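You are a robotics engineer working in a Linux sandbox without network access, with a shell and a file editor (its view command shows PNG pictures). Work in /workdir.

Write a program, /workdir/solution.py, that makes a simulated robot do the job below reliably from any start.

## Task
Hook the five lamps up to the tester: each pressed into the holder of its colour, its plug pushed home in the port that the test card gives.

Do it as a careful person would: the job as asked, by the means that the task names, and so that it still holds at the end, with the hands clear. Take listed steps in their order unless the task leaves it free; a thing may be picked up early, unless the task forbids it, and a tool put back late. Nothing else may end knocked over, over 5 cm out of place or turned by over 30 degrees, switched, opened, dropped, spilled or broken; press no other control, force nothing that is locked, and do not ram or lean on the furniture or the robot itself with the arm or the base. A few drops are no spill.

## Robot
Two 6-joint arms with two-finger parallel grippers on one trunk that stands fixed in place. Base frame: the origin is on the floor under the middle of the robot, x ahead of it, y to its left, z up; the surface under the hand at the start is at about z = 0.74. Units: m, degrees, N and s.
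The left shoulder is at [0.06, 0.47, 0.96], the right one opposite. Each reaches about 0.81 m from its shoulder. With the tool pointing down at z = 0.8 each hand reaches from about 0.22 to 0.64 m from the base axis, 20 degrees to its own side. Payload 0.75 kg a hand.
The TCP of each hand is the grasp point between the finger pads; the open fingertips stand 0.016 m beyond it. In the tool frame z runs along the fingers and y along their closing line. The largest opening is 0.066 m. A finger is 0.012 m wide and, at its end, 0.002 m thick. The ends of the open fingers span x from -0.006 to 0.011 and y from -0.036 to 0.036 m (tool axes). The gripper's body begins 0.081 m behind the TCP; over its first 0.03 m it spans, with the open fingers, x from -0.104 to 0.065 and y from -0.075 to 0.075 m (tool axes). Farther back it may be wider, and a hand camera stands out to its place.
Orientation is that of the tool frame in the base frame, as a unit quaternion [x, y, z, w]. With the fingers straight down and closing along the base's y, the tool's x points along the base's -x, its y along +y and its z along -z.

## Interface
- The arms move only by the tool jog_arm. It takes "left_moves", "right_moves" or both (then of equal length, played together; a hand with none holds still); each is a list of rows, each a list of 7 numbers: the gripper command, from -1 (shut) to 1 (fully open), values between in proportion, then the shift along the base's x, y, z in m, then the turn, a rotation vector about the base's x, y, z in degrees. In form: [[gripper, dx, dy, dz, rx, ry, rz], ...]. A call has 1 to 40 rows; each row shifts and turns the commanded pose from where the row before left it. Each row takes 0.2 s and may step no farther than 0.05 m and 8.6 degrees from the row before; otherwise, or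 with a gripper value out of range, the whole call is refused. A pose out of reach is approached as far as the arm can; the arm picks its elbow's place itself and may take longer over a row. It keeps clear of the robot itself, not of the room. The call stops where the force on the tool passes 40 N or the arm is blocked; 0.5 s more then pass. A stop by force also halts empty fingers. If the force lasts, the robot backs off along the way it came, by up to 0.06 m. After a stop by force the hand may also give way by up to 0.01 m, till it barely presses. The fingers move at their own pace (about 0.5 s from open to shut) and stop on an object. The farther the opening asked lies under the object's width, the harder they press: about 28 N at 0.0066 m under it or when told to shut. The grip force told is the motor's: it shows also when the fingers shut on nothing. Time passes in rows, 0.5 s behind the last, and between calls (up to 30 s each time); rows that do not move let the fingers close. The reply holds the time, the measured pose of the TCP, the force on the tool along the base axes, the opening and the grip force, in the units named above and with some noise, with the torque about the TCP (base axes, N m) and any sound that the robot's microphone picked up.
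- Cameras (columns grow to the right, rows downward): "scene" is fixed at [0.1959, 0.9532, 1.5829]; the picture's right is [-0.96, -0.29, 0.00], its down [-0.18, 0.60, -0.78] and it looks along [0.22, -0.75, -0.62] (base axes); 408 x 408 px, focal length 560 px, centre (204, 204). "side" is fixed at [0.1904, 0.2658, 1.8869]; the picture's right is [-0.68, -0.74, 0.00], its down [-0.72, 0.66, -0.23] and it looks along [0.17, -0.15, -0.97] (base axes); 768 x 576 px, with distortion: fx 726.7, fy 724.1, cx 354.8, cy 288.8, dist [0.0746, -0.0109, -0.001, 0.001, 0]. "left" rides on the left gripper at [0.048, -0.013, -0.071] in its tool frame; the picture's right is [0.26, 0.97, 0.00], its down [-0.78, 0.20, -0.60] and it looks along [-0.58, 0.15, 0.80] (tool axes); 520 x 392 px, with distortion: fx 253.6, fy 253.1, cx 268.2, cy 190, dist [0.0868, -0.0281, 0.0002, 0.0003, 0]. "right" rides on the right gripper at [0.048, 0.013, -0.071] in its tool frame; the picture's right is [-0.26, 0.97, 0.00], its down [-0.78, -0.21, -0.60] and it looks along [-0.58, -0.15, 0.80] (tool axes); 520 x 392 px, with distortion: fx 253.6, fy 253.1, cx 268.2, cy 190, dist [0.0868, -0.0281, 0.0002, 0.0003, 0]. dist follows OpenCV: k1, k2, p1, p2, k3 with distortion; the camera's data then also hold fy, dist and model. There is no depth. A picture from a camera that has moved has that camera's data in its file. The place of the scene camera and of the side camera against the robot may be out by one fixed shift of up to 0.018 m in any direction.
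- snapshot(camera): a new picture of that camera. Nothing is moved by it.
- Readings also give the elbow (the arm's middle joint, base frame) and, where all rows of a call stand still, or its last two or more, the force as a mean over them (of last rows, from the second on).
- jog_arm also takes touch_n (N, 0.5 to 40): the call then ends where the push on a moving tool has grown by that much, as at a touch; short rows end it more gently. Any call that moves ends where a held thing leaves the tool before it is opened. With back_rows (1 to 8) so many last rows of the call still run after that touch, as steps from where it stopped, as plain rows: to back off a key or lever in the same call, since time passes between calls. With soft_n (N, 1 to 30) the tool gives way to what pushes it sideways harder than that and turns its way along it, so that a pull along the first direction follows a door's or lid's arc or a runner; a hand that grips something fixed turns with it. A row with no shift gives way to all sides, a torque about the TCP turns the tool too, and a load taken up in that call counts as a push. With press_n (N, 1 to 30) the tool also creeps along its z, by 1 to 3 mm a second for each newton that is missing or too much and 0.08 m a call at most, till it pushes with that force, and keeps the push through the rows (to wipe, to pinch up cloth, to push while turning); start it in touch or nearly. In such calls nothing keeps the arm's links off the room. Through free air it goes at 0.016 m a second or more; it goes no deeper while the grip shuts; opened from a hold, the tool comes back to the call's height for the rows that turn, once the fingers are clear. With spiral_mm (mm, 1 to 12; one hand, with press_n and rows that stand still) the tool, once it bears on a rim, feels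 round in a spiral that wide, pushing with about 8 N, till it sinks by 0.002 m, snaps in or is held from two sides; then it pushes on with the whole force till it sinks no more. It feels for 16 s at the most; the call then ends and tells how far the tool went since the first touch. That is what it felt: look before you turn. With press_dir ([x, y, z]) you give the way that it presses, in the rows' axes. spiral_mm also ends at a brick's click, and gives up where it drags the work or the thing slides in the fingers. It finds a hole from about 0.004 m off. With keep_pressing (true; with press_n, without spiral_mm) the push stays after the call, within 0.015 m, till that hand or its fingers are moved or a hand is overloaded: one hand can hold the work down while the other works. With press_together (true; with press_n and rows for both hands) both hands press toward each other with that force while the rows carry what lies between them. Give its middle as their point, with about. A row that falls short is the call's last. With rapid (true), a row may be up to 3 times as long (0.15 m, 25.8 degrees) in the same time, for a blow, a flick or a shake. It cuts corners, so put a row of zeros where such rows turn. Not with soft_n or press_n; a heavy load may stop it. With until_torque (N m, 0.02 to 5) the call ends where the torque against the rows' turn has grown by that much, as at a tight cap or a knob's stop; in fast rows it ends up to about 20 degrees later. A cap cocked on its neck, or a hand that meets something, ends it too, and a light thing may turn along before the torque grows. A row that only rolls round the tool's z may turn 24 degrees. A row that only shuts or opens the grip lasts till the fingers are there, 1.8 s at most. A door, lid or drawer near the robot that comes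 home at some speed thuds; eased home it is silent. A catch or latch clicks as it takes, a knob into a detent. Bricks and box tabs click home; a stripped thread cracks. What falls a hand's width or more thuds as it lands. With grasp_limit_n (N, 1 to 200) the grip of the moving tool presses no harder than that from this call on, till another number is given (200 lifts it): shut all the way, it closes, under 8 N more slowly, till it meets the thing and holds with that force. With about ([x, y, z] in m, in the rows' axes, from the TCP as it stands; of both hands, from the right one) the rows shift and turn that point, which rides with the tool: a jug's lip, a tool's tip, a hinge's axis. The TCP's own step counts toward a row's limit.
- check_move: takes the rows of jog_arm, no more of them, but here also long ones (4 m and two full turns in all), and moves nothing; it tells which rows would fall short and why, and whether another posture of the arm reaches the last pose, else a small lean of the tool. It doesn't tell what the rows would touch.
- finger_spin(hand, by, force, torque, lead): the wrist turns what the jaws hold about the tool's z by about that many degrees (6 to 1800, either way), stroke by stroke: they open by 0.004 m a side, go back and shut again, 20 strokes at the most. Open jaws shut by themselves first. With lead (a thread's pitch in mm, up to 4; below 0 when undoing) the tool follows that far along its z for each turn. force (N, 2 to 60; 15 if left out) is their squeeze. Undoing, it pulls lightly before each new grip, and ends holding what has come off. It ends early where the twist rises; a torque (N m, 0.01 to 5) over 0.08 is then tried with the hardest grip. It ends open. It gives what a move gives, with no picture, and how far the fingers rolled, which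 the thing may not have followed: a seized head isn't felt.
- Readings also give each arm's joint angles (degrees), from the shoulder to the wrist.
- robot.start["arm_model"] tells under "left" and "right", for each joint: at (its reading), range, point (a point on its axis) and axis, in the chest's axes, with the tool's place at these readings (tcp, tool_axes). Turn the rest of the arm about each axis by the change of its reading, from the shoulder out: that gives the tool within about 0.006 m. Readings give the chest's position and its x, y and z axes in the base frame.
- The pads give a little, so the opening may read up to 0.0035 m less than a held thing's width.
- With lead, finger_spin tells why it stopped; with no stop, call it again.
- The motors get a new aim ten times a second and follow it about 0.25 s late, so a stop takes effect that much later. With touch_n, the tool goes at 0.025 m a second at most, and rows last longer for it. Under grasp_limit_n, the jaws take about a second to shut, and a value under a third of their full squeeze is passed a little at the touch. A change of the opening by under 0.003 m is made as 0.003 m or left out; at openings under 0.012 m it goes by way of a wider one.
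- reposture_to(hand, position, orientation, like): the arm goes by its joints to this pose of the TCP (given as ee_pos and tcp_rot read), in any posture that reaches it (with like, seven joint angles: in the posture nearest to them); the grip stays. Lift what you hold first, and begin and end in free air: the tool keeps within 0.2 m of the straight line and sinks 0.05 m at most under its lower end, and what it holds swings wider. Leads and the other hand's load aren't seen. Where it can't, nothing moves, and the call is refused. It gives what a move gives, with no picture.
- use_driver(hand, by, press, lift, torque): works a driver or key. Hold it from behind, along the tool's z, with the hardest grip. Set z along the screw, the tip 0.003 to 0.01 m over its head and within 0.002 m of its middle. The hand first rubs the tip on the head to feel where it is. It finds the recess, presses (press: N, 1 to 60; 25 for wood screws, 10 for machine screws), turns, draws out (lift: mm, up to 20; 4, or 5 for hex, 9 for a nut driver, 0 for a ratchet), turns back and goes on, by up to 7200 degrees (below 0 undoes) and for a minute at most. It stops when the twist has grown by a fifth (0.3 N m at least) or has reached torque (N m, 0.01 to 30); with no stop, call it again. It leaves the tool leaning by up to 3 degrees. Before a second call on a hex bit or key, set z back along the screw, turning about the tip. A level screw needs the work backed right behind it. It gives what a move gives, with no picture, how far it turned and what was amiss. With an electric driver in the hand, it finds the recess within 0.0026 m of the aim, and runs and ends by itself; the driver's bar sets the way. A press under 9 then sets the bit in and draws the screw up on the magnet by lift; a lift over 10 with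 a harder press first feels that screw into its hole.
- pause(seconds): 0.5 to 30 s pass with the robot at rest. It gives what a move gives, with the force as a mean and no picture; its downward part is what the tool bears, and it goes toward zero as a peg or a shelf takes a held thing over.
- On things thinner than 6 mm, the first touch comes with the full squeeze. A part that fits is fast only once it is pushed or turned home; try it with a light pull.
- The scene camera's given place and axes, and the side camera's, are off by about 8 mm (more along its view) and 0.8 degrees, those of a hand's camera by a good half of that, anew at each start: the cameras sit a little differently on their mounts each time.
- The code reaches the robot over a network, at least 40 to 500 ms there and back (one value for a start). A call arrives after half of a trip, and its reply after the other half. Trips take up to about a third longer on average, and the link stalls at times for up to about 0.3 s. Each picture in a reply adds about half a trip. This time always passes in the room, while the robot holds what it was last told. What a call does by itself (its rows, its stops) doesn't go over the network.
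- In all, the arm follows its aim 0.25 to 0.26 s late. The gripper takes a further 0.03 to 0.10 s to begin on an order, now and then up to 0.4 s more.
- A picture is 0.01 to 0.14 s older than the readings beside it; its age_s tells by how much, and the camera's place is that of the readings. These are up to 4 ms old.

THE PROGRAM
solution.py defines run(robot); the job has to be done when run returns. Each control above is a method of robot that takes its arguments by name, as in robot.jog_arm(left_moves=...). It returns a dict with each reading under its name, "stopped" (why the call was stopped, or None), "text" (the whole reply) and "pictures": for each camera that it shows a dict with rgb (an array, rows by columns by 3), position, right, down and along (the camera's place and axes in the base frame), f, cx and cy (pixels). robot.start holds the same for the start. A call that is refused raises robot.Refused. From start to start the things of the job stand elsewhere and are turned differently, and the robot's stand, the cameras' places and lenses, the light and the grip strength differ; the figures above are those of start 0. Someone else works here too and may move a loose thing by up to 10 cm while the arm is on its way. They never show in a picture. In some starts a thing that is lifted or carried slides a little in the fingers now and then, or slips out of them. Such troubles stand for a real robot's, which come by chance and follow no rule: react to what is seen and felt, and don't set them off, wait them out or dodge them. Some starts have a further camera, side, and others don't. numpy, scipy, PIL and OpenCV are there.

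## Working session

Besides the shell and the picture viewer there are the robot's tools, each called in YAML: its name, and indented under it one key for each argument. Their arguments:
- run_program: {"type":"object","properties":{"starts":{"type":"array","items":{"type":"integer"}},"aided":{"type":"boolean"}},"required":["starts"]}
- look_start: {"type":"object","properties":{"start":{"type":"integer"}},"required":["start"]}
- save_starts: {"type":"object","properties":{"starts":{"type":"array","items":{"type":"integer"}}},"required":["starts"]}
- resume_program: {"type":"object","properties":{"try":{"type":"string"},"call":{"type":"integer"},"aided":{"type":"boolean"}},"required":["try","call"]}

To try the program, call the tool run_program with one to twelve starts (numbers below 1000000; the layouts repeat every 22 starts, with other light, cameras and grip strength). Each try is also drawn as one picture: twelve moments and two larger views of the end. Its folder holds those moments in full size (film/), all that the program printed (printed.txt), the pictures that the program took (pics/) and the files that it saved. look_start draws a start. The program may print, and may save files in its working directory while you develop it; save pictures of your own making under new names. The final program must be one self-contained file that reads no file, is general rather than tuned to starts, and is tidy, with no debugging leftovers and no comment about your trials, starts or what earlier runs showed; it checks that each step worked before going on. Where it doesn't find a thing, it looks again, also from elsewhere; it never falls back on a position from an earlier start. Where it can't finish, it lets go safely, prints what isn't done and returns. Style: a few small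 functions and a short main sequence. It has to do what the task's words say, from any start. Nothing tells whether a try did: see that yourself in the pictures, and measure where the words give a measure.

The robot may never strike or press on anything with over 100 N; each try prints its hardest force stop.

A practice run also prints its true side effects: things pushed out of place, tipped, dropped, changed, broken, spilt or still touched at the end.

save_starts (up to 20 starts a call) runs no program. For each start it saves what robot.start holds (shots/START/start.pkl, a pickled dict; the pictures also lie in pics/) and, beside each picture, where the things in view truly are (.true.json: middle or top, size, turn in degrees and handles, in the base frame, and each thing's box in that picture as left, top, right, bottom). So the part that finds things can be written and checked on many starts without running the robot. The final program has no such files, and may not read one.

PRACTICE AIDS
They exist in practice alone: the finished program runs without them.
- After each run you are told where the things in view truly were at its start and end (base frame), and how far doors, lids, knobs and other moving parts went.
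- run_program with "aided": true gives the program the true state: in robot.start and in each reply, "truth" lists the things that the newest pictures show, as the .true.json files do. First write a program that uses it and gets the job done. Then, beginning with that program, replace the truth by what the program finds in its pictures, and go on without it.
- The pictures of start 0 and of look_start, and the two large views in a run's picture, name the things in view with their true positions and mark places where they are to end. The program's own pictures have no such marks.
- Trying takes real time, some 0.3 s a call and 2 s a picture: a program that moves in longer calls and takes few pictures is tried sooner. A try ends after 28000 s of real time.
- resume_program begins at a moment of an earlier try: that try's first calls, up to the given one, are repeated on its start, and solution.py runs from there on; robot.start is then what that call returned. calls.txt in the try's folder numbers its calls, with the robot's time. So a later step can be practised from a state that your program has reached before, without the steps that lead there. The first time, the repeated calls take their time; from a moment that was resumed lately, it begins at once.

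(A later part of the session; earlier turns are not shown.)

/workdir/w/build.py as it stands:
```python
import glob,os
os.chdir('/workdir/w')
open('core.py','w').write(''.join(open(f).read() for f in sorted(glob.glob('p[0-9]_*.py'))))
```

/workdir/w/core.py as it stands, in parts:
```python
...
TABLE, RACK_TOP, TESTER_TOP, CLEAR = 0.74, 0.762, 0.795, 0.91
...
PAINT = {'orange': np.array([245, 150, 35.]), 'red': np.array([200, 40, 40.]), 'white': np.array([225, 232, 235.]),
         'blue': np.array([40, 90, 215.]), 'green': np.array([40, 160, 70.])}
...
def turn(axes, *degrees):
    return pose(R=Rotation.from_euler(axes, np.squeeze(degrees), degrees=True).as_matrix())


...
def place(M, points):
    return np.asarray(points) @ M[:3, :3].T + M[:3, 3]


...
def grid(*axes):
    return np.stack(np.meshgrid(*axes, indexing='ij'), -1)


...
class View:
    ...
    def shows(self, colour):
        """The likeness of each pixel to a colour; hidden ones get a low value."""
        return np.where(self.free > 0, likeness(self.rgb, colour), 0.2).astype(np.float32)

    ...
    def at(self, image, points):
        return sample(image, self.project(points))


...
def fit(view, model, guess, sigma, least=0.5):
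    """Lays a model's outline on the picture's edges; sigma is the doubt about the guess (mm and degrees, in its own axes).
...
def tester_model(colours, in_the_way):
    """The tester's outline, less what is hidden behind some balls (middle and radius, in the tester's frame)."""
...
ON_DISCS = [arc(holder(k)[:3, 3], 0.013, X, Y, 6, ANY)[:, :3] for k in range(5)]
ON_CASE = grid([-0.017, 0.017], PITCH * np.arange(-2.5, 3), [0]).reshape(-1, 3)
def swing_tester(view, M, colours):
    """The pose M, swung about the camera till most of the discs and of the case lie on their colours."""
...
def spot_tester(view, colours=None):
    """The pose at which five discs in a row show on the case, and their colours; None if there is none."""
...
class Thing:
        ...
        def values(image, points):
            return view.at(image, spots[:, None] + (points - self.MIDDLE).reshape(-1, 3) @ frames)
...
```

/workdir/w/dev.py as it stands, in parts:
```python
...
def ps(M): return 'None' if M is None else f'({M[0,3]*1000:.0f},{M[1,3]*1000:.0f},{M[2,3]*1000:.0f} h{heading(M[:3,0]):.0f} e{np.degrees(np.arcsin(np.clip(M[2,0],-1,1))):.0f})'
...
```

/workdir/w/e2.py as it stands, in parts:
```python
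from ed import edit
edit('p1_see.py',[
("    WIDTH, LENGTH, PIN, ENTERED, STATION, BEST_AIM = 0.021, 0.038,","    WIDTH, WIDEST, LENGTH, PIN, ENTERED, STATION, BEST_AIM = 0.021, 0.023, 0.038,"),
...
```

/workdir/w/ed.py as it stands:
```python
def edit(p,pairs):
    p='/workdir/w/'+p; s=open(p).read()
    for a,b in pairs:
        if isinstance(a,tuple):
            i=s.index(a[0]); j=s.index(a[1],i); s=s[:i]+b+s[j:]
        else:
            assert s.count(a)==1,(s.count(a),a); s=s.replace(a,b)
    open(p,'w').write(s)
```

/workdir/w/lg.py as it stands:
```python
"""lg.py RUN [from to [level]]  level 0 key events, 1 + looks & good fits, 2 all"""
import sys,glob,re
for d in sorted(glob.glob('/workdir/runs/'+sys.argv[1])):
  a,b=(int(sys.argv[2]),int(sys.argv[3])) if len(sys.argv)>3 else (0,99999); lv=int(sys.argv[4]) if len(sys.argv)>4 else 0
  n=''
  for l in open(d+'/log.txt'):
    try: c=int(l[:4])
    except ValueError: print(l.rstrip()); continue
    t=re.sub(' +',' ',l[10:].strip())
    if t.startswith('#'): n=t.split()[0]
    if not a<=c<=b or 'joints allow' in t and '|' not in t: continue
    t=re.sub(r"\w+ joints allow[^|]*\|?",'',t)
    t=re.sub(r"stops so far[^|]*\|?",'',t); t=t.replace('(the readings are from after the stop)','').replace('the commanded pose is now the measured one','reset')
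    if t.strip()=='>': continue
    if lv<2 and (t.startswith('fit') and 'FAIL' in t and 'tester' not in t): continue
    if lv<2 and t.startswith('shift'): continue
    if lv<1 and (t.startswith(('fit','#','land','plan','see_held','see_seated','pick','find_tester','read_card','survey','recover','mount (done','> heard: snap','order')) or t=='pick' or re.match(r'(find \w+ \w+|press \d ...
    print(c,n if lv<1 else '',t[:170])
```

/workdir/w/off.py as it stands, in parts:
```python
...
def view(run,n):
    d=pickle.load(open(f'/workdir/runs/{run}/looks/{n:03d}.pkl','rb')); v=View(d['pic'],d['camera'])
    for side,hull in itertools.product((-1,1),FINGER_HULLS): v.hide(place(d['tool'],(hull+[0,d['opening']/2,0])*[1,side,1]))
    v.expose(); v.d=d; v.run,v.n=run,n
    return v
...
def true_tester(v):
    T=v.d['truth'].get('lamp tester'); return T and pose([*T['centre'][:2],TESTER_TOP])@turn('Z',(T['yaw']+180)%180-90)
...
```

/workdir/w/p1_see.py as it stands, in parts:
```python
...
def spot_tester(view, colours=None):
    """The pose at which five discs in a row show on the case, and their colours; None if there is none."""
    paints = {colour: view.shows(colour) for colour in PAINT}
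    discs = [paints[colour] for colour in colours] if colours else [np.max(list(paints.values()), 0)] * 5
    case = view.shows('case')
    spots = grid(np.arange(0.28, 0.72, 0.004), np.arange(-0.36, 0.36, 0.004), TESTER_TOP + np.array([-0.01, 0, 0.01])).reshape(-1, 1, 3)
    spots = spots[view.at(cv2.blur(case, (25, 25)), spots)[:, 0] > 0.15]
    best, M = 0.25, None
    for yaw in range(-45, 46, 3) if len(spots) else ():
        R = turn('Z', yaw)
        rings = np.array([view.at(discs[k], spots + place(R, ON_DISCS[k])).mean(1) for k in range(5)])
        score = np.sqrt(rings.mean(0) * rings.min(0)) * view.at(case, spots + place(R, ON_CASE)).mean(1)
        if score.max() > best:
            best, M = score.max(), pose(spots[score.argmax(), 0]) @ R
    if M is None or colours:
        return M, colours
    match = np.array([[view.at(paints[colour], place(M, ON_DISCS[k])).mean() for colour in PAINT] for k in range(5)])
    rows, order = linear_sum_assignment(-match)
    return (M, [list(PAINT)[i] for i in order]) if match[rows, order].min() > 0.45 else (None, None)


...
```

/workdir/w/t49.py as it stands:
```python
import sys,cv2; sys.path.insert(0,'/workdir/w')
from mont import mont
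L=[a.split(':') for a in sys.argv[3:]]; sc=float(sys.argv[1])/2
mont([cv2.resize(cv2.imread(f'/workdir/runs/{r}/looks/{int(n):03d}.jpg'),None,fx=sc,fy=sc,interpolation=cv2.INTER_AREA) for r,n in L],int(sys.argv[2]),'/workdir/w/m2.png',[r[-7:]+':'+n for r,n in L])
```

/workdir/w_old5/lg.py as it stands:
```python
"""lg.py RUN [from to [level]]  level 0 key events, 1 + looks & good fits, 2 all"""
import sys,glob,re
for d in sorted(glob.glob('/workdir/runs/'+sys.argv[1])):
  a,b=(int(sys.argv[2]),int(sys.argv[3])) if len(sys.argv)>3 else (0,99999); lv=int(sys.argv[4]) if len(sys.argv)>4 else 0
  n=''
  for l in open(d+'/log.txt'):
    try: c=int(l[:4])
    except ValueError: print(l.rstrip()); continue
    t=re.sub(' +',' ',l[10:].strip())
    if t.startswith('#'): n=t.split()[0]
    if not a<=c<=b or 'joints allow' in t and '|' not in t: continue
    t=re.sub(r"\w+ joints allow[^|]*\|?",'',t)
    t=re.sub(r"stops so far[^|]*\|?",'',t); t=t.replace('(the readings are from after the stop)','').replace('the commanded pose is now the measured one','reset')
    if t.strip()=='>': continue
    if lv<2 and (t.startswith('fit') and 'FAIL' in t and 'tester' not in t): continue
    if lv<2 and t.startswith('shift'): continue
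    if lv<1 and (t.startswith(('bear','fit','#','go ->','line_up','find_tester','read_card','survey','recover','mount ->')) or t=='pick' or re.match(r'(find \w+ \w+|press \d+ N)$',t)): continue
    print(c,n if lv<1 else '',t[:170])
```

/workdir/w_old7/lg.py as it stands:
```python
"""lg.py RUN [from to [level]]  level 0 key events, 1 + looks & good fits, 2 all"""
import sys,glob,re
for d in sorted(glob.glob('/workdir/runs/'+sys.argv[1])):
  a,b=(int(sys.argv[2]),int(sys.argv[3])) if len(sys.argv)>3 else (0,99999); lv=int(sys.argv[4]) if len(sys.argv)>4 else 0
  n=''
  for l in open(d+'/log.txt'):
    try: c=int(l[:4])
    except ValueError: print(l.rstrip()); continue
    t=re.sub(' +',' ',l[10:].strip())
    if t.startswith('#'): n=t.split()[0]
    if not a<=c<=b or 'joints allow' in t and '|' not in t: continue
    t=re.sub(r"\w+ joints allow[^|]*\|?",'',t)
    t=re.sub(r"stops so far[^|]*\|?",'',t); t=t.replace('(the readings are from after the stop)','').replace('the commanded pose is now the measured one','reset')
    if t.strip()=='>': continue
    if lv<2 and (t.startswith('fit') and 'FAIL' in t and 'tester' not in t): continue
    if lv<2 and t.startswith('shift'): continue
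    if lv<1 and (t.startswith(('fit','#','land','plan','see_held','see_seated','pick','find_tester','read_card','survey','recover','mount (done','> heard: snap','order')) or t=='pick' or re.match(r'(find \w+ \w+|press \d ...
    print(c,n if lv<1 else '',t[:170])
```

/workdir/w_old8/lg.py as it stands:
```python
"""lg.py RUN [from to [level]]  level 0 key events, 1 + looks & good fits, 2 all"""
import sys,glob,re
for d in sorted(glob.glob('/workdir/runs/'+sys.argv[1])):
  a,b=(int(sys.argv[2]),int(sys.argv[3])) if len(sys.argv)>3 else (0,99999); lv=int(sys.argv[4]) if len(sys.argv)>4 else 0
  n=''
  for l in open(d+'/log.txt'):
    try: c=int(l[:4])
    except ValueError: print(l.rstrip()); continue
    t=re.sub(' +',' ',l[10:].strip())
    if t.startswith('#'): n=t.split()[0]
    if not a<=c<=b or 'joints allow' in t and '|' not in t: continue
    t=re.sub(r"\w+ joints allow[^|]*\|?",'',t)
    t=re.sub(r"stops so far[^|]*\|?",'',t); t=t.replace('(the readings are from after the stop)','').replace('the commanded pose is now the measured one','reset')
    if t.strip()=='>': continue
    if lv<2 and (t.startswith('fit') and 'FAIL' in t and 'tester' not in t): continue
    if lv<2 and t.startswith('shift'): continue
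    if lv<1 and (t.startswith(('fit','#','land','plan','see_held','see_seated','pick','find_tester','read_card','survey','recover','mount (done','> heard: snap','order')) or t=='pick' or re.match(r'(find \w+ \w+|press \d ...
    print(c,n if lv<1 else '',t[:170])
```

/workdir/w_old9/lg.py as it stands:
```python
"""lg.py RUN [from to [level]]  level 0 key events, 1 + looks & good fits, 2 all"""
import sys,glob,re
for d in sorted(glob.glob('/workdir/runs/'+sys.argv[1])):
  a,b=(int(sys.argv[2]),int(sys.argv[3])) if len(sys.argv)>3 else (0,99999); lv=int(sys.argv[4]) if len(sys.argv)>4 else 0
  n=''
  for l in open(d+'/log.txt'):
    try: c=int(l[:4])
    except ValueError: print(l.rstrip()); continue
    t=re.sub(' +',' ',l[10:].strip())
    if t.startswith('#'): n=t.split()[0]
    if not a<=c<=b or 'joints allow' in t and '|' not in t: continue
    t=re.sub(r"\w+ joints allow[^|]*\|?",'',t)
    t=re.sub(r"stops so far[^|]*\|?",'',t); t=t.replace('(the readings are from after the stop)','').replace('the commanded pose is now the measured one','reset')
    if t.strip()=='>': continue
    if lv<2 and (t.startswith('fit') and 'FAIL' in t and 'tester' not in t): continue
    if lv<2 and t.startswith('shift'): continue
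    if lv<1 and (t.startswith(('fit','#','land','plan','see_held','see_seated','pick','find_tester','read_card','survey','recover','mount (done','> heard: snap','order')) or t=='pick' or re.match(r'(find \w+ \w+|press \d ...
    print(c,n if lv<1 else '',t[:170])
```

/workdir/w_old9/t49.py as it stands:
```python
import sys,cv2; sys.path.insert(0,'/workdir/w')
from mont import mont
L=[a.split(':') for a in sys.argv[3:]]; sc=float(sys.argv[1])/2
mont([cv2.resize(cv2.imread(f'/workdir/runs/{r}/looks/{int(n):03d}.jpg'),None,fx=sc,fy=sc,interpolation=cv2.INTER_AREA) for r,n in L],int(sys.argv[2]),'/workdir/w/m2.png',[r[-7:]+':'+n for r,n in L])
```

View /workdir/w/m2.png

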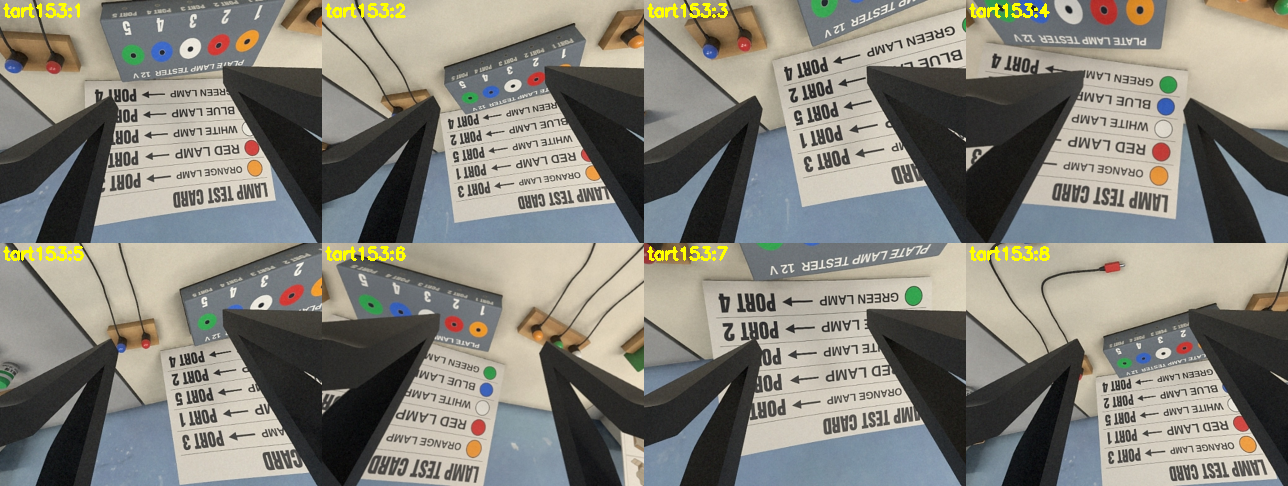

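```bash
cd /workdir/w; cat > t79.py <<'EOF'
from off import *
for run,n in [('039_start153',1),('039_start153',2),('039_start152',1),('039_start151',1)]:
    v=view(run,n); T=true_tester(v); cols=list(PAINT)
    M,sh=fit(v,tester_model(cols,[]),swing_tester(v,T,cols),[8,8,8,3,3,3],.4)
    print(run,n,ps(T),ps(M),sh,ps(spot_tester(v)[0]),ps(spot_tester(v,cols)[0]),'gain',v.rgb.mean()/v.d['pic']['rgb'].mean())
    if M is None: continue
    for k,c in enumerate(cols): print('  ',c,v.at(v.rgb,place(M,ON_DISCS[k])).mean(0).round(),v.at(v.shows(c),place(M,ON_DISCS[k])).mean())
    print('   case',v.at(v.rgb,place(M,ON_CASE)).mean(0).round(),v.at(v.shows('case'),place(M,ON_CASE)).mean())
EOF
python3 t79.py
```

```text
039_start153 1 (505,2,795 h1 e0) (508,-6,795 h2 e0) 0.9488817891373802 None (512,-12,785 h6 e0) gain 1.0320164695867138
   orange [235. 139.  32.] 1.0
   red [202.  41.  36.] 1.0
   white [229. 225. 211.] 1.0
   blue [ 42.  84. 191.] 1.0
   green [ 37. 150.  61.] 1.0
   case [ 93.  99. 104.] 1.0Traceback (most recent call last):
  File "/workdir/w/t79.py", line 4, in <module>
    M,sh=fit(v,tester_model(cols,[]),swing_tester(v,T,cols),[8,8,8,3,3,3],.4)
                                     ~~~~~~~~~~~~^^^^^^^^^^
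  File "/workdir/w/core.py", line 308, in swing_tester
    poses = np.array([view.camera @ nudge(np.r_[0, 0, 0, a, b, 0]) for a in angles for b in angles]) @ inv(view.camera) @ M
            ~~~~~~~~~~~~~~~~~~~~~~~~~~~~~~~~~~~~~~~~~~~~~~~~~~~~~~~~~~~~~~~~~~~~~~~~~~~~~~~~~~~~~~~~~~~~~~~~~~~~~~~~~~~~^~~
ValueError: matmul: Input operand 1 does not have enough dimensions (has 0, gufunc core with signature (n?,k),(k,m?)->(n?,m?) requires 1)
```

```bash
cd /workdir/w; cat > t79.py <<'EOF'
from off import *
v=view('039_start153',1)
paints = {colour: v.shows(colour) for colour in PAINT}
discs = [np.max(list(paints.values()), 0)] * 5
case = v.shows('case')
spots = grid(np.arange(0.28, 0.72, 0.004), np.arange(-0.36, 0.36, 0.004), TESTER_TOP + np.array([-0.01, 0, 0.01])).reshape(-1, 1, 3)
spots = spots[v.at(cv2.blur(case, (25, 25)), spots)[:, 0] > 0.15]
for yaw in range(-45, 46, 3):
    R = turn('Z', yaw)
    rings = np.array([v.at(discs[k], spots + place(R, ON_DISCS[k])).mean(1) for k in range(5)])
    score = np.sqrt(rings.mean(0) * rings.min(0)) * v.at(case, spots + place(R, ON_CASE)).mean(1)
    if score.max()>.5: print(yaw,score.max(),spots[score.argmax(),0],(score>score.max()-.001).sum())
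cv2.imwrite('m2.png',np.hstack([case,discs[0]])*255)
EOF
python3 t79.py
```

```text
0 0.56277555 [ 0.508 -0.06   0.795] 1
3 0.6438125 [ 0.512 -0.06   0.795] 1
6 0.6424117 [ 0.516 -0.056  0.795] 1
9 0.5239017 [ 0.504 -0.06   0.805] 1[ WARN:0@2.818] global loadsave.cpp:1063 imwrite_ Unsupported depth image for selected encoder is fallbacked to CV_8U.
```

View /workdir/w/m2.png

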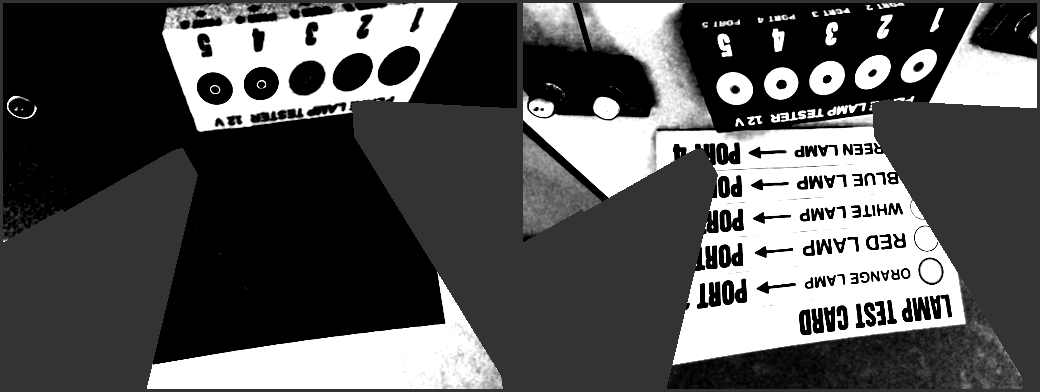

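```bash
cd /workdir/w; python3 - <<'EOF'
from ed import edit
edit('p1_see.py',[("view.at(cv2.blur(case, (25, 25)), spots)[:, 0] > 0.15]","view.at(cv2.blur(case, (91, 91)), spots)[:, 0] > 0.15]")])
EOF
python3 build.py; python3 lg.py 039_start146 280 300 1 | cut -c1-170; python3 t49.py 0.8 3 039_start146:{54,55,56,57,58,59}
```

```text
280  mount =========== white lamp
280  plan -> left cost 0.71 angle 115 rolls -20,-10 goal (0,0,2 h0 e-90)
282  #54 look left [492. 375. 886.] [ 21. 13. 112. -30. 38. 61.]
282  fit tester 0.00 (483,49,794 h-14 e0) FAIL
282  fit tester 0.00 (493,58,779 h-20 e12) FAIL
282  fit white lamp 0.59 (529,400,767 h-147 e-9) d[2.1 -0.5 16.8 0.2 9.0 -3.2]
282  fit white lamp 0.92 (532,402,768 h53 e-88) d[-6.3 -8.7 -6.3 -0.0 -0.9 -0.3]
282  approach -> left cost 0.74 angle 115 rolls -30,-10 goal (0,0,2 h0 e-90)
284  land -> off [-0.1 -0.3 0.2 -0.3 -0.9 0.1]
285  #55 look left [517. 393. 824.] [ 18. 25. 107. -37. 36. 76.]
285  fit white lamp 0.90 (528,401,767 h58 e-88) d[0.3 -0.9 -3.4 0.0 0.2 -0.0]
286  land -> off [0.1 0.2 -0.2 -0.3 -0.7 0.1]
287  pick -> opening 0.0193 off [0.1 0.0 0.6 -0.0 -0.0 -0.0]
289  > stopped in row 3 (left hand): the held thing left the tool; reset
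289  !! SETBACK the left arm was stopped
289  PRINT the left arm was stopped; trying again
289  recover
291  find white lamp
293  #56 look left [457. 398. 937.] [ 10. 7. 106. -0. 57. 11.]
293  fit tester 0.00 (483,49,794 h-14 e0) FAIL
293  fit tester 0.00 (513,81,759 h-8 e-2) FAIL
293  fit white lamp 0.85 (541,463,756 h-75 e-1) d[-0.2 -1.5 5.8 -0.0 0.9 8.7]
293  find -> (541,463,756 h-75 e-1) true [0.527, 0.475, 0.751] tilt 90
293  plan -> left cost 2.36 angle 135 rolls -90,-30 goal (0,0,2 h0 e-90)
295  #57 look left [518. 549. 837.] [-26. 38. 88. 44. 71. 57.]
295  fit tester 0.00 (483,49,794 h-14 e0) FAIL
295  fit tester 0.00 (446,83,706 h-16 e-8) FAIL
295  fit white lamp 0.77 (527,469,743 h-73 e-1) d[-0.2 -3.7 -7.1 0.1 1.3 -13.2]
295  fit white lamp 0.78 (527,469,744 h-73 e-2) d[-0.3 4.0 -6.3 -0.0 0.8 2.0]
295  plan -> left cost 2.46 angle 140 rolls -90,-20 goal (0,0,2 h0 e-90)
295  approach -> left cost 2.46 angle 140 rolls -90,-20 goal (0,0,2 h0 e-90)
296  > stopped in row 9 (left hand): the force on the tool passed its limit at 40 N ; reset
296  !! SETBACK the left arm was stopped
296  PRINT the left arm was stopped; trying again
296  recover
297  find white lamp
299  #58 look left [461. 475. 938.] [ -2. 7. 106. 2. 59. -4.]
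299  fit tester 0.00 (483,49,794 h-14 e0) FAIL
299  fit tester 0.24 (587,117,737 h-6 e8) FAIL
299  fit white lamp 0.91 (535,463,754 h-76 e1) d[-2.7 4.0 3.4 0.1 -0.9 19.7]
299  fit white lamp 0.57 (519,473,760 h35 e-82) d[2.0 -2.6 -10.6 -0.0 -6.8 4.8]
299  fit white lamp 0.82 (532,485,751 h106 e2) d[9.2 -3.2 0.2 -0.2 -1.8 -14.5]
299  fit white lamp 0.52 (466,541,749 h96 e1) d[9.1 -0.8 -1.5 0.3 -1.1 35.7]
299  find -> (535,463,754 h-76 e1) true [0.527, 0.474, 0.75] tilt 90
299  plan -> left cost 3.32 angle 150 rolls -90,-20 goal (0,0,2 h0 e-90)
```

View /workdir/w/m2.png

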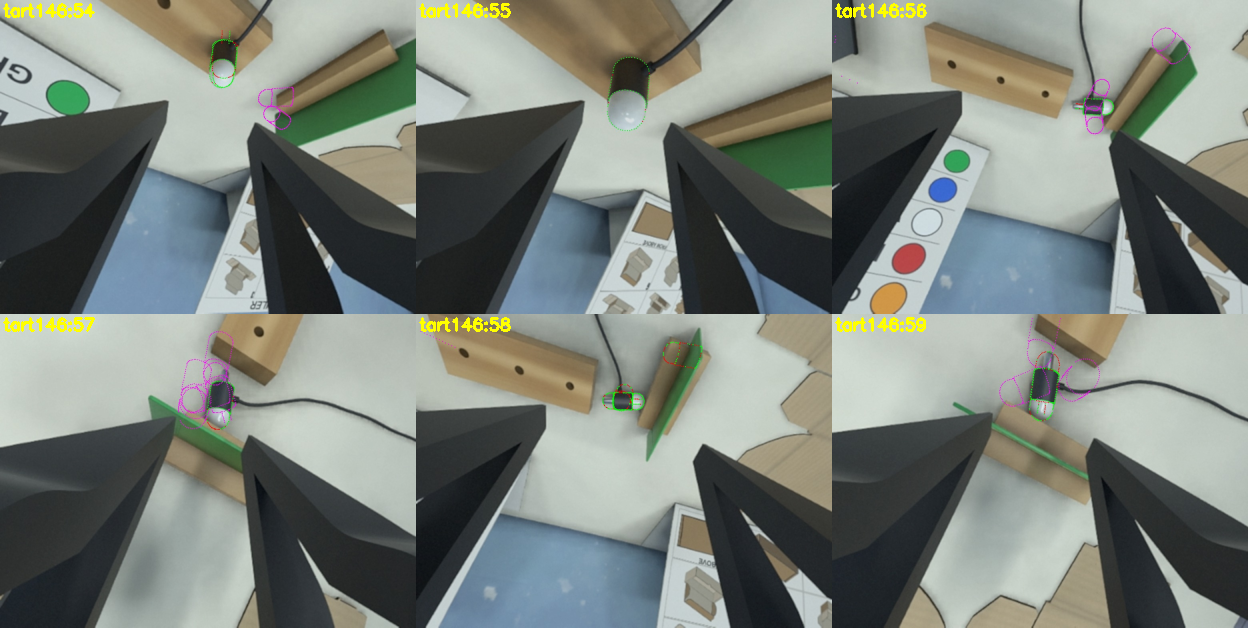

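```bash
cd /workdir/w; grep -l "left the tool" ../runs/*/log.txt; grep -h "stopped in" ../runs/03[5-9]*/log.txt | sed 's/.*hand): //' | cut -c1-40 | sort | uniq -c; python3 lg.py 039_start145 301 377 1 | grep -v "fit \|brace\|land\|see_held" | cut -c1-170; python3 t49.py 0.8 3 039_start145:{63,64,65,66,67,68}
```

```text
../runs/027_start10/log.txt
../runs/030_start3/log.txt
../runs/030_start5/log.txt
../runs/036_start8/log.txt
../runs/039_start146/log.txt
      7 the arm was blocked; the commanded pose 
     29 the force on the tool passed its limit a
      3 the held thing left the tool; the comman
301  mount =========== white plug
301  find white plug
303  #60 look left [345. 225. 944.] [ 44. 2. 110. -8. 59. 48.]
303  find -> (430,243,741 h127 e-1) true [0.432, 0.24, 0.748] tilt 90
303  plan -> left cost 2.63 angle 180 rolls -180,-180 goal (-140,160,-49 h50 e0)
305  #61 look left [439. 230. 853.] [ 32. 26. 94. 2. 59. -22.]
305  approach -> left cost 0.59 angle 170 rolls -180,-180 goal (-140,160,-49 h50 e0)
307  #62 look left [439. 229. 794.] [ 33. 35. 91. -2. 58. -18.]
309  pick -> opening 0.011 off [1.1 -0.0 1.3 -0.0 -0.0 -0.0]
310  set_down
312  #63 look left [286. 157. 904.] [ 60. 9. 110. -13. 57. 67.]
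314  set_down -> (341,73,748 h37 e0)
316  plan -> right cost 0.67 angle 25 rolls 0,0 goal (-56,-96,-29 h0 e0)
319  #64 look right [300. 35. 848.] [ 70. 35. 83. -21. 42. 46.]
319  approach -> right cost 0.98 angle 30 rolls 0,0 goal (-56,-96,-29 h0 e0)
322  #65 look right [329. 75. 798.] [66. 53. 57. -9. 56. 30.]
324  pick -> opening 0.011 off [-0.5 0.0 -0.0 0.0 0.0 0.0]
328  #66 look right [350. -92. 903.] [ 65. 23. 95. -37. 58. 92.]
328  find_tester
331  #67 look right [378. -49. 988.] [ 58. 25. 70. -15. 72. 47.]
332  > heard: pop
334  #68 look right [ 275. -12. 1002.] [ 72. 25. 69. -20. 80. 75.]
337  #69 look right [ 425. -111. 995.] [ 50. 22. 74. -16. 71. 53.]
340  #70 look right [401. 48. 973.] [ 64. 43. 46. -24. 72. 53.]
341  > heard: pop
342  #71 look right [ 331. -124. 1016.] [56. 12. 84. -9. 78. 57.]
344  #72 look right [312. 43. 996.] [ 68. 34. 54. -12. 76. 40.]
344  find_tester -> (421,-105,803 h47 e1)['orange', 'red', 'white', 'blue', 'green']
346  #73 look right [ 425. -227. 908.] [ 28. 5. 124. 40. 18. -54.]
346  reconsider right cost 0.98 angle 30 rolls 0,10 goal (-56,-96,-29 h0 e0)
348  #74 look right [ 416. -252. 818.] [ 22. 18. 126. 68. 21. -84.]
351  #75 look right [ 415. -244. 783.] [ 23. 24. 126. 87. 20. -104.]
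353  #76 look right [ 413. -241. 781.] [ 24. 25. 122. 58. 21. -75.]
359  poke in (-2.5 1.6 0.1) (6.2 -0.7 0.1) q25,121 slip -1,-3
359  hold_down left y -96
361  #77 look left [313. -47. 942.] [ 68. 36. 62. -14. 68. 43.]
371  > heard: snap
375  push SNAP 13.6N 6.2 7.0 7.4 9.6 11.6 (11.6 -1.7 -0.4) F [16 17 18 25]
377  mount =========== blue lamp
377  plan -> right cost 0.92 angle 110 rolls -30,-40 goal (0,-48,2 h0 e-90)
```

View /workdir/w/m2.png

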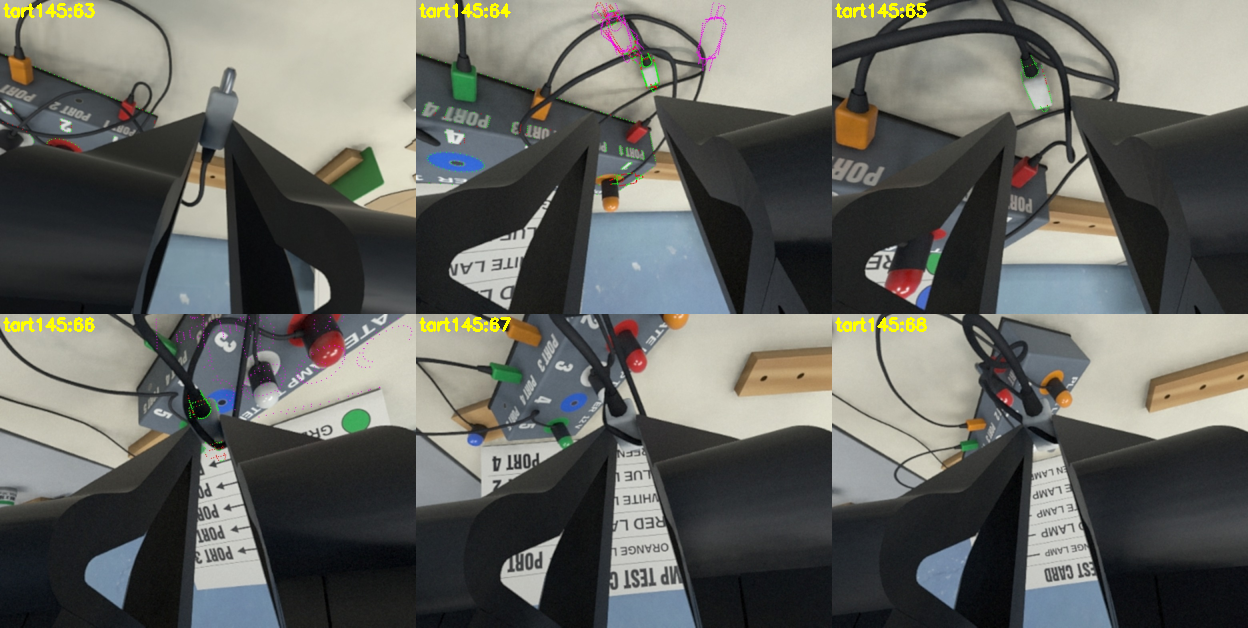

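```bash
cd /workdir/w; python3 lg.py 039_start144 314 560 0 | grep -v "brace" | cut -c1-150 | uniq -f2 | head -50; python3 t49.py 0.62 4 039_start140:{80,81,82} 039_start152:{69,70,71} 039_start142:{74,75,81,82} 039_start144:{72,102}
```

```text
314 #61 mount =========== green lamp
323 #65 approach -> left cost 3.58 angle 140 rolls 50,40 goal (0,96,2 h0 e-90)
324 #65 > left hand out of reach, approached as far as the arm can: row 5 (row 5: the arm can't take that pose from this posture; short by 0.006 m and
325 #65 > left hand out of reach, approached as far as the arm can: row 1 (row 1: the arm can't take that pose from this posture; short by 0.005 m and
326 #65 > left hand out of reach, approached as far as the arm can: row 1 (row 1: the arm can't take that pose from this posture; short by 0.006 m and
327 #65 > left hand out of reach, approached as far as the arm can: row 1 (row 1: the arm can't take that pose from this posture; short by 0.01 m and 
333 #66 > left hand out of reach, approached as far as the arm can: row 14 (row 14: joint 6 at its end (1 is at the shoulder); short by 0.01 m and 2.0
334 #66 > left hand out of reach, approached as far as the arm can: row 1 (row 1: joint 6 at its end (1 is at the shoulder); short by 0.025 m and 4.0 
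335 #66 > left hand out of reach, approached as far as the arm can: row 1 (row 1: joint 6 at its end (1 is at the shoulder); short by 0.026 m and 4.0 
336 #66 > left hand out of reach, approached as far as the arm can: row 1 (row 1: joint 6 at its end (1 is at the shoulder); short by 0.025 m and 4.0 
338 #67 > left hand out of reach, approached as far as the arm can: row 1 (row 1: joint 6 at its end (1 is at the shoulder); short by 0.022 m and 3.0 
339 #67 > left hand out of reach, approached as far as the arm can: row 1 (row 1: joint 6 at its end (1 is at the shoulder); short by 0.02 m and 3.0 d
340 #67 > left hand out of reach, approached as far as the arm can: row 1 (row 1: joint 6 at its end (1 is at the shoulder); short by 0.025 m and 4.0 
343 #68 > left hand out of reach, approached as far as the arm can: row 1 (row 1: joint 6 at its end (1 is at the shoulder); short by 0.023 m and 4.0 
347 #69 > left hand out of reach, approached as far as the arm can: row 1 (row 1: joint 6 at its end (1 is at the shoulder); short by 0.022 m and 4.0 
348 #69 > left hand out of reach, approached as far as the arm can: row 1 (row 1: joint 6 at its end (1 is at the shoulder); short by 0.023 m and 4.0 
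349 #69 > left hand out of reach, approached as far as the arm can: row 1 (row 1: joint 6 at its end (1 is at the shoulder); short by 0.022 m and 4.0 
350 #69 > left hand out of reach, approached as far as the arm can: row 1 (row 1: joint 6 at its end (1 is at the shoulder); short by 0.02 m and 4.0 d
352 #70 > left hand out of reach, approached as far as the arm can: row 1 (row 1: joint 6 at its end (1 is at the shoulder); short by 0.021 m and 4.0 
353 #70 > left hand out of reach, approached as far as the arm can: row 1 (row 1: joint 6 at its end (1 is at the shoulder); short by 0.027 m and 5.0 
354 #70 > left hand out of reach, approached as far as the arm can: row 1 (row 1: joint 6 at its end (1 is at the shoulder); short by 0.025 m and 5.0 
356 #70 > left hand out of reach, approached as far as the arm can: row 3 (row 3: joint 6 at its end (1 is at the shoulder); short by 0.018 m and 1.0 
358 #71 > left hand out of reach, approached as far as the arm can: row 1 (row 1: joint 6 at its end (1 is at the shoulder); short by 0.024 m and 4.0 
359 #71 > left hand out of reach, approached as far as the arm can: row 1 (row 1: joint 6 at its end (1 is at the shoulder); short by 0.023 m and 4.0 
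361 #71 > left hand out of reach, approached as far as the arm can: row 1 (row 1: joint 6 at its end (1 is at the shoulder); short by 0.022 m and 4.0 
363 #72 > left hand out of reach, approached as far as the arm can: row 1 (row 1: joint 6 at its end (1 is at the shoulder); short by 0.024 m and 3.0 
364 #72 > left hand out of reach, approached as far as the arm can: row 1 (row 1: joint 6 at its end (1 is at the shoulder); short by 0.023 m and 3.0 
365 #72 > left hand out of reach, approached as far as the arm can: row 1 (row 1: joint 6 at its end (1 is at the shoulder); short by 0.018 m and 3.0 
366 #72 > left hand out of reach, approached as far as the arm can: row 1 (row 1: joint 6 at its end (1 is at the shoulder); short by 0.021 m and 3.0 
367 #72 > left hand out of reach, approached as far as the arm can: row 2 (row 2: joint 6 at its end (1 is at the shoulder); short by 0.025 m and 1.0 
368 #72 > left hand out of reach, approached as far as the arm can: row 2 (row 2: joint 6 at its end (1 is at the shoulder); short by 0.024 m and 1.0 
369 #72 > left hand out of reach, approached as far as the arm can: row 2 (row 2: joint 6 at its end (1 is at the shoulder); short by 0.025 m and 1.0 
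370 #72 > left hand out of reach, approached as far as the arm can: row 1 (row 1: joint 6 at its end (1 is at the shoulder); short by 0.011 m and 1.0 
372 #72 poke MISS (-33.4 15.3 4.8) (-12.1 18.0 1.7) q53,57 slip -4,3
374 #72 > left hand out of reach, approached as far as the arm can: row 2 (row 2: joint 6 at its end (1 is at the shoulder); short by 0.027 m and 1.0 
375 #72 > left hand out of reach, approached as far as the arm can: row 1 (row 1: joint 6 at its end (1 is at the shoulder); short by 0.021 m and 4.0 
376 #72 > left hand out of reach, approached as far as the arm can: row 1 (row 1: joint 6 at its end (1 is at the shoulder); short by 0.022 m and 4.0 
377 #72 > left hand out of reach, approached as far as the arm can: row 1 (row 1: joint 6 at its end (1 is at the shoulder); short by 0.02 m and 4.0 d
379 #73 > left hand out of reach, approached as far as the arm can: row 1 (row 1: joint 6 at its end (1 is at the shoulder); short by 0.009 m and 6.0 
381 #73 > left hand out of reach, approached as far as the arm can: row 1 (row 1: joint 6 at its end (1 is at the shoulder); short by 0.013 m and 8.0 
383 #74 > left hand out of reach, approached as far as the arm can: row 1 (row 1: joint 6 at its end (1 is at the shoulder); short by 0.016 m and 8.0 
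384 #74 > left hand out of reach, approached as far as the arm can: row 1 (row 1: joint 6 at its end (1 is at the shoulder); short by 0.015 m and 8.0 
385 #74 > left hand out of reach, approached as far as the arm can: row 1 (row 1: joint 6 at its end (1 is at the shoulder); short by 0.013 m and 8.0 
386 #74 > left hand out of reach, approached as far as the arm can: row 1 (row 1: joint 6 at its end (1 is at the shoulder); short by 0.015 m and 8.0 
388 #75 > left hand out of reach, approached as far as the arm can: row 1 (row 1: joint 6 at its end (1 is at the shoulder); short by 0.014 m and 8.0 
390 #75 > left hand out of reach, approached as far as the arm can: row 1 (row 1: joint 6 at its end (1 is at the shoulder); short by 0.013 m and 8.0 
391 #75 > left hand out of reach, approached as far as the arm can: row 3 (row 3: joint 6 at its end (1 is at the shoulder); short by 0.026 m and 1.0 
393 #76 > left hand out of reach, approached as far as the arm can: row 1 (row 1: joint 6 at its end (1 is at the shoulder); short by 0.019 m and 5.0 
396 #76 > left hand out of reach, approached as far as the arm can: row 1 (row 1: joint 6 at its end (1 is at the shoulder); short by 0.018 m and 5.0 
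398 #77 > left hand out of reach, approached as far as the arm can: row 1 (row 1: joint 6 at its end (1 is at the shoulder); short by 0.019 m and 5.0 
```

View /workdir/w/m2.png

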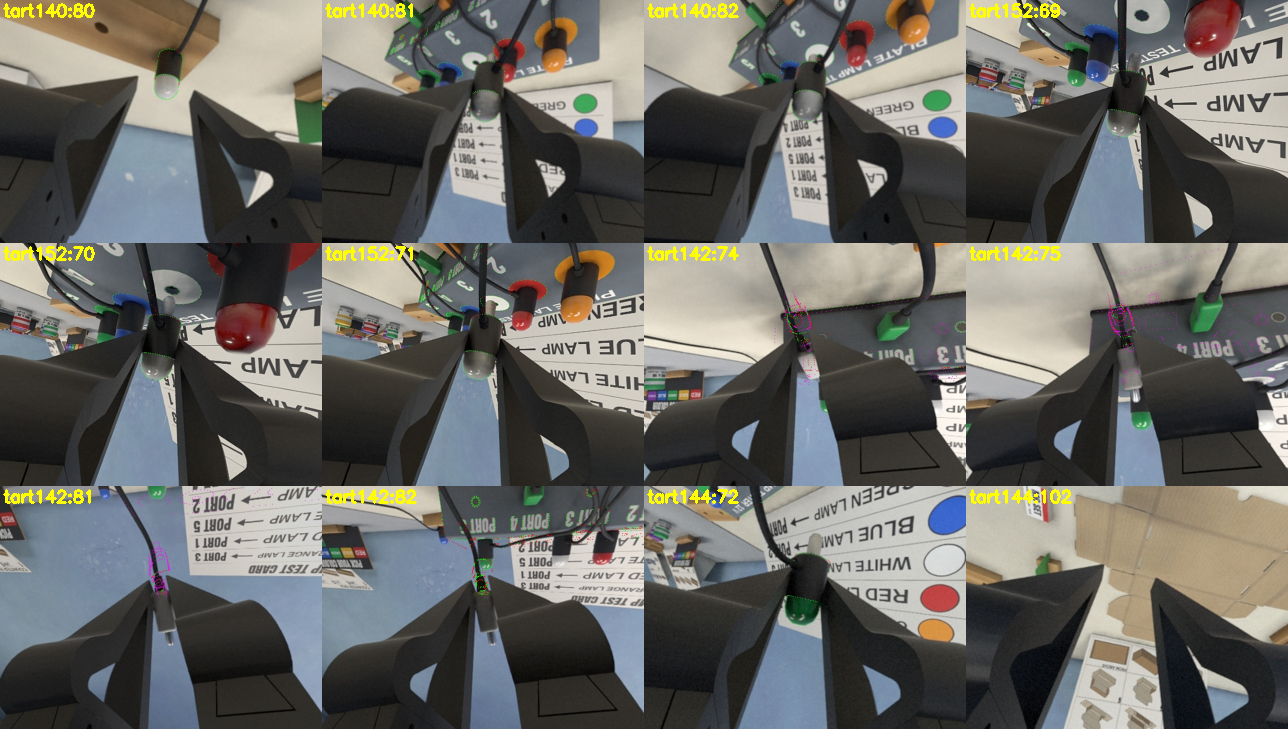

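```bash
cd /workdir/w; python3 lg.py 039_start144 314 345 1 | grep -v "brace\|out of reach\|fit " | cut -c1-130; echo; python3 lg.py 039_start144 480 575 1 | grep -v "fit \|see_held\|land" | sed 's/hand out of reach, approached as far as the arm can//' | cut -c1-150 | grep -A22 set_down | head -50;  grep -h "order ->" ../runs/039*/log.txt | cut -c12-
```

```text
314  mount =========== green lamp
314  plan -> left cost 5.64 angle 140 rolls 50,40 goal (0,96,2 h0 e-90)
317  #62 look left [550. 172. 838.] [ 24. 35. 102. 106. 24. -121.]
317  plan -> left cost 5.00 angle 135 rolls 0,40 goal (0,96,2 h0 e-90)
319  #63 look left [536. 144. 857.] [ 43. 35. 87. -47. 35. 77.]
319  plan -> left cost 6.15 angle 135 rolls 60,40 goal (0,96,2 h0 e-90)
321  #64 look left [549. 170. 847.] [ 20. 36. 94. 77. 34. -99.]
323  #65 look left [538. 143. 857.] [ 43. 36. 87. -49. 36. 80.]
323  approach -> left cost 3.58 angle 140 rolls 50,40 goal (0,96,2 h0 e-90)
327  land -> off [23.7 -12.7 -24.8 -5.7 -6.1 -21.5]
328  #66 look left [543. 148. 834.] [ 34. 34. 100. -94. 1. 102.]
330  land -> off [-0.2 -0.9 0.6 0.8 -0.2 -0.7]
331  pick -> opening 0.0193 off [0.6 0.0 0.0 0.0 -0.0 -0.0]
337  #67 look left [528. 59. 907.] [ 40. 35. 77. -172. -30. 175.]
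337  see_held -> [-3.7 -0.1 -4.2 -0.0 1.4 0.1]
341  #68 look left [529. 52. 912.] [ 40. 35. 77. -171. -29. 175.]
341  see_held -> [-3.7 -0.0 -4.3 -0.0 1.4 0.2]
345  land -> off [7.8 -98.2 -68.1 -2.8 -3.4 14.7]

518  set_down
519  > left : row 2 (row 2: joint 6 at its end (1 is at the shoulder); short by 0.029 m and 1.0 degrees)
520  > left : row 1 (row 1: joint 6 at its end (1 is at the shoulder); short by 0.02 m and 3.0 degrees)
521  > left : row 1 (row 1: joint 6 at its end (1 is at the shoulder); short by 0.02 m and 3.0 degrees)
522  > left : row 1 (row 1: joint 6 at its end (1 is at the shoulder); short by 0.018 m and 3.0 degrees)
523  #98 look left [516. -47. 858.] [ 47. 50. 62. -165. -24. 176.]
524  > left : row 2 (row 2: joint 6 at its end (1 is at the shoulder); short by 0.01 m and 1.0 degrees)
525  > left : row 1 (row 1: joint 6 at its end (1 is at the shoulder); short by 0.025 m and 4.0 degrees)
526  > left : row 1 (row 1: joint 6 at its end (1 is at the shoulder); short by 0.025 m and 4.0 degrees)
527  > left : row 1 (row 1: joint 6 at its end (1 is at the shoulder); short by 0.025 m and 4.0 degrees)
528  > left : row 1 (row 1: joint 6 at its end (1 is at the shoulder); short by 0.026 m and 4.0 degrees)
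529  > left : row 1 (row 1: joint 6 at its end (1 is at the shoulder); short by 0.024 m and 4.0 degrees)
530  > left : row 1 (row 1: joint 6 at its end (1 is at the shoulder); short by 0.024 m and 4.0 degrees)
531  > left : row 1 (row 1: joint 6 at its end (1 is at the shoulder); short by 0.023 m and 4.0 degrees)
531  set_down -> (357,-93,769 h-148 e-79)
533  find green lamp
534  > left : row 2 (row 2: joint 6 at its end (1 is at the shoulder); short by 0.008 m and 2.0 degrees)
535  > left : row 2 (row 2: joint 6 at its end (1 is at the shoulder); short by 0.029 m and 4.0 degrees)
536  > left : row 2 (row 2: joint 6 at its end (1 is at the shoulder); short by 0.019 m and 3.0 degrees)
537  > left : row 2 (row 2: joint 6 at its end (1 is at the shoulder); short by 0.018 m and 3.0 degrees)
539  #99 look right [ 284. -103. 926.] [ 63. 16. 96. -10. 66. 67.]
540  > left : row 2 (row 2: joint 6 at its end (1 is at the shoulder); short by 0.026 m and 4.0 degrees)
541  > left : row 2 (row 2: joint 6 at its end (1 is at the shoulder); short by 0.018 m and 3.0 degrees)
542  > left : row 2 (row 2: joint 6 at its end (1 is at the shoulder); short by 0.018 m and 3.0 degrees)
543  > left : row 3 (row 3: joint 6 at its end (1 is at the shoulder); short by 0.026 m and 4.0 degrees)
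545  #100 look right [ 297. -143. 928.] [ 58. 10. 104. -10. 61. 62.]
546  > left : row 7 (row 7: joint 4 at its end (1 is at the shoulder); short by 0.008 m and 3.0 degrees)
547  > left : row 2 (row 2: joint 4 at its end (1 is at the shoulder); short by 0.018 m and 5.0 degrees)
548  > left : row 1 (row 1: joint 4 at its end (1 is at the shoulder); short by 0.008 m and 5.0 degrees)
549  > left : row 1 (row 1: joint 4 at its end (1 is at the shoulder); short by 0.004 m and 5.0 degrees)
551  #101 look right [301. -7. 931.] [ 66. 32. 68. -10. 76. 68.]
551  find -> (570,-14,751 h-68 e1) true [0.55, -0.002, 0.751] tilt 90
551  plan -> left cost 9.30 angle 140 rolls -90,-180 goal (-140,160,-44 h0 e0)
553  > left : row 2 (row 2: joint 4, 6 at its end (1 is at the shoulder); short by 0.006 m and 1.0 degrees)
554  > left : row 1 (row 1: joint 4, 6 at its end (1 is at the shoulder); short by 0.029 m and 6.0 degrees)
555  > left : row 1 (row 1: joint 6 at its end (1 is at the shoulder); short by 0.029 m and 6.0 degrees)
556  > left : row 1 (row 1: joint 6 at its end (1 is at the shoulder); short by 0.028 m and 6.0 degrees)
order -> ('green', 'red', 'white', 'orange', 'blue')
order -> ('orange', 'red', 'white', 'green', 'blue')
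order -> ('red', 'orange', 'white', 'green', 'blue')
order -> ('red', 'green', 'orange', 'blue', 'white')
order -> ('green', 'orange', 'red', 'white', 'blue')
order -> ('red', 'green', 'white', 'orange', 'blue')
order -> ('red', 'blue', 'white', 'green', 'orange')
order -> ('orange', 'green', 'red', 'white', 'blue')
order -> ('orange', 'green', 'red', 'white', 'blue')
order -> ('orange', 'red', 'green', 'white', 'blue')
order -> ('red', 'green', 'orange', 'blue', 'white')
```

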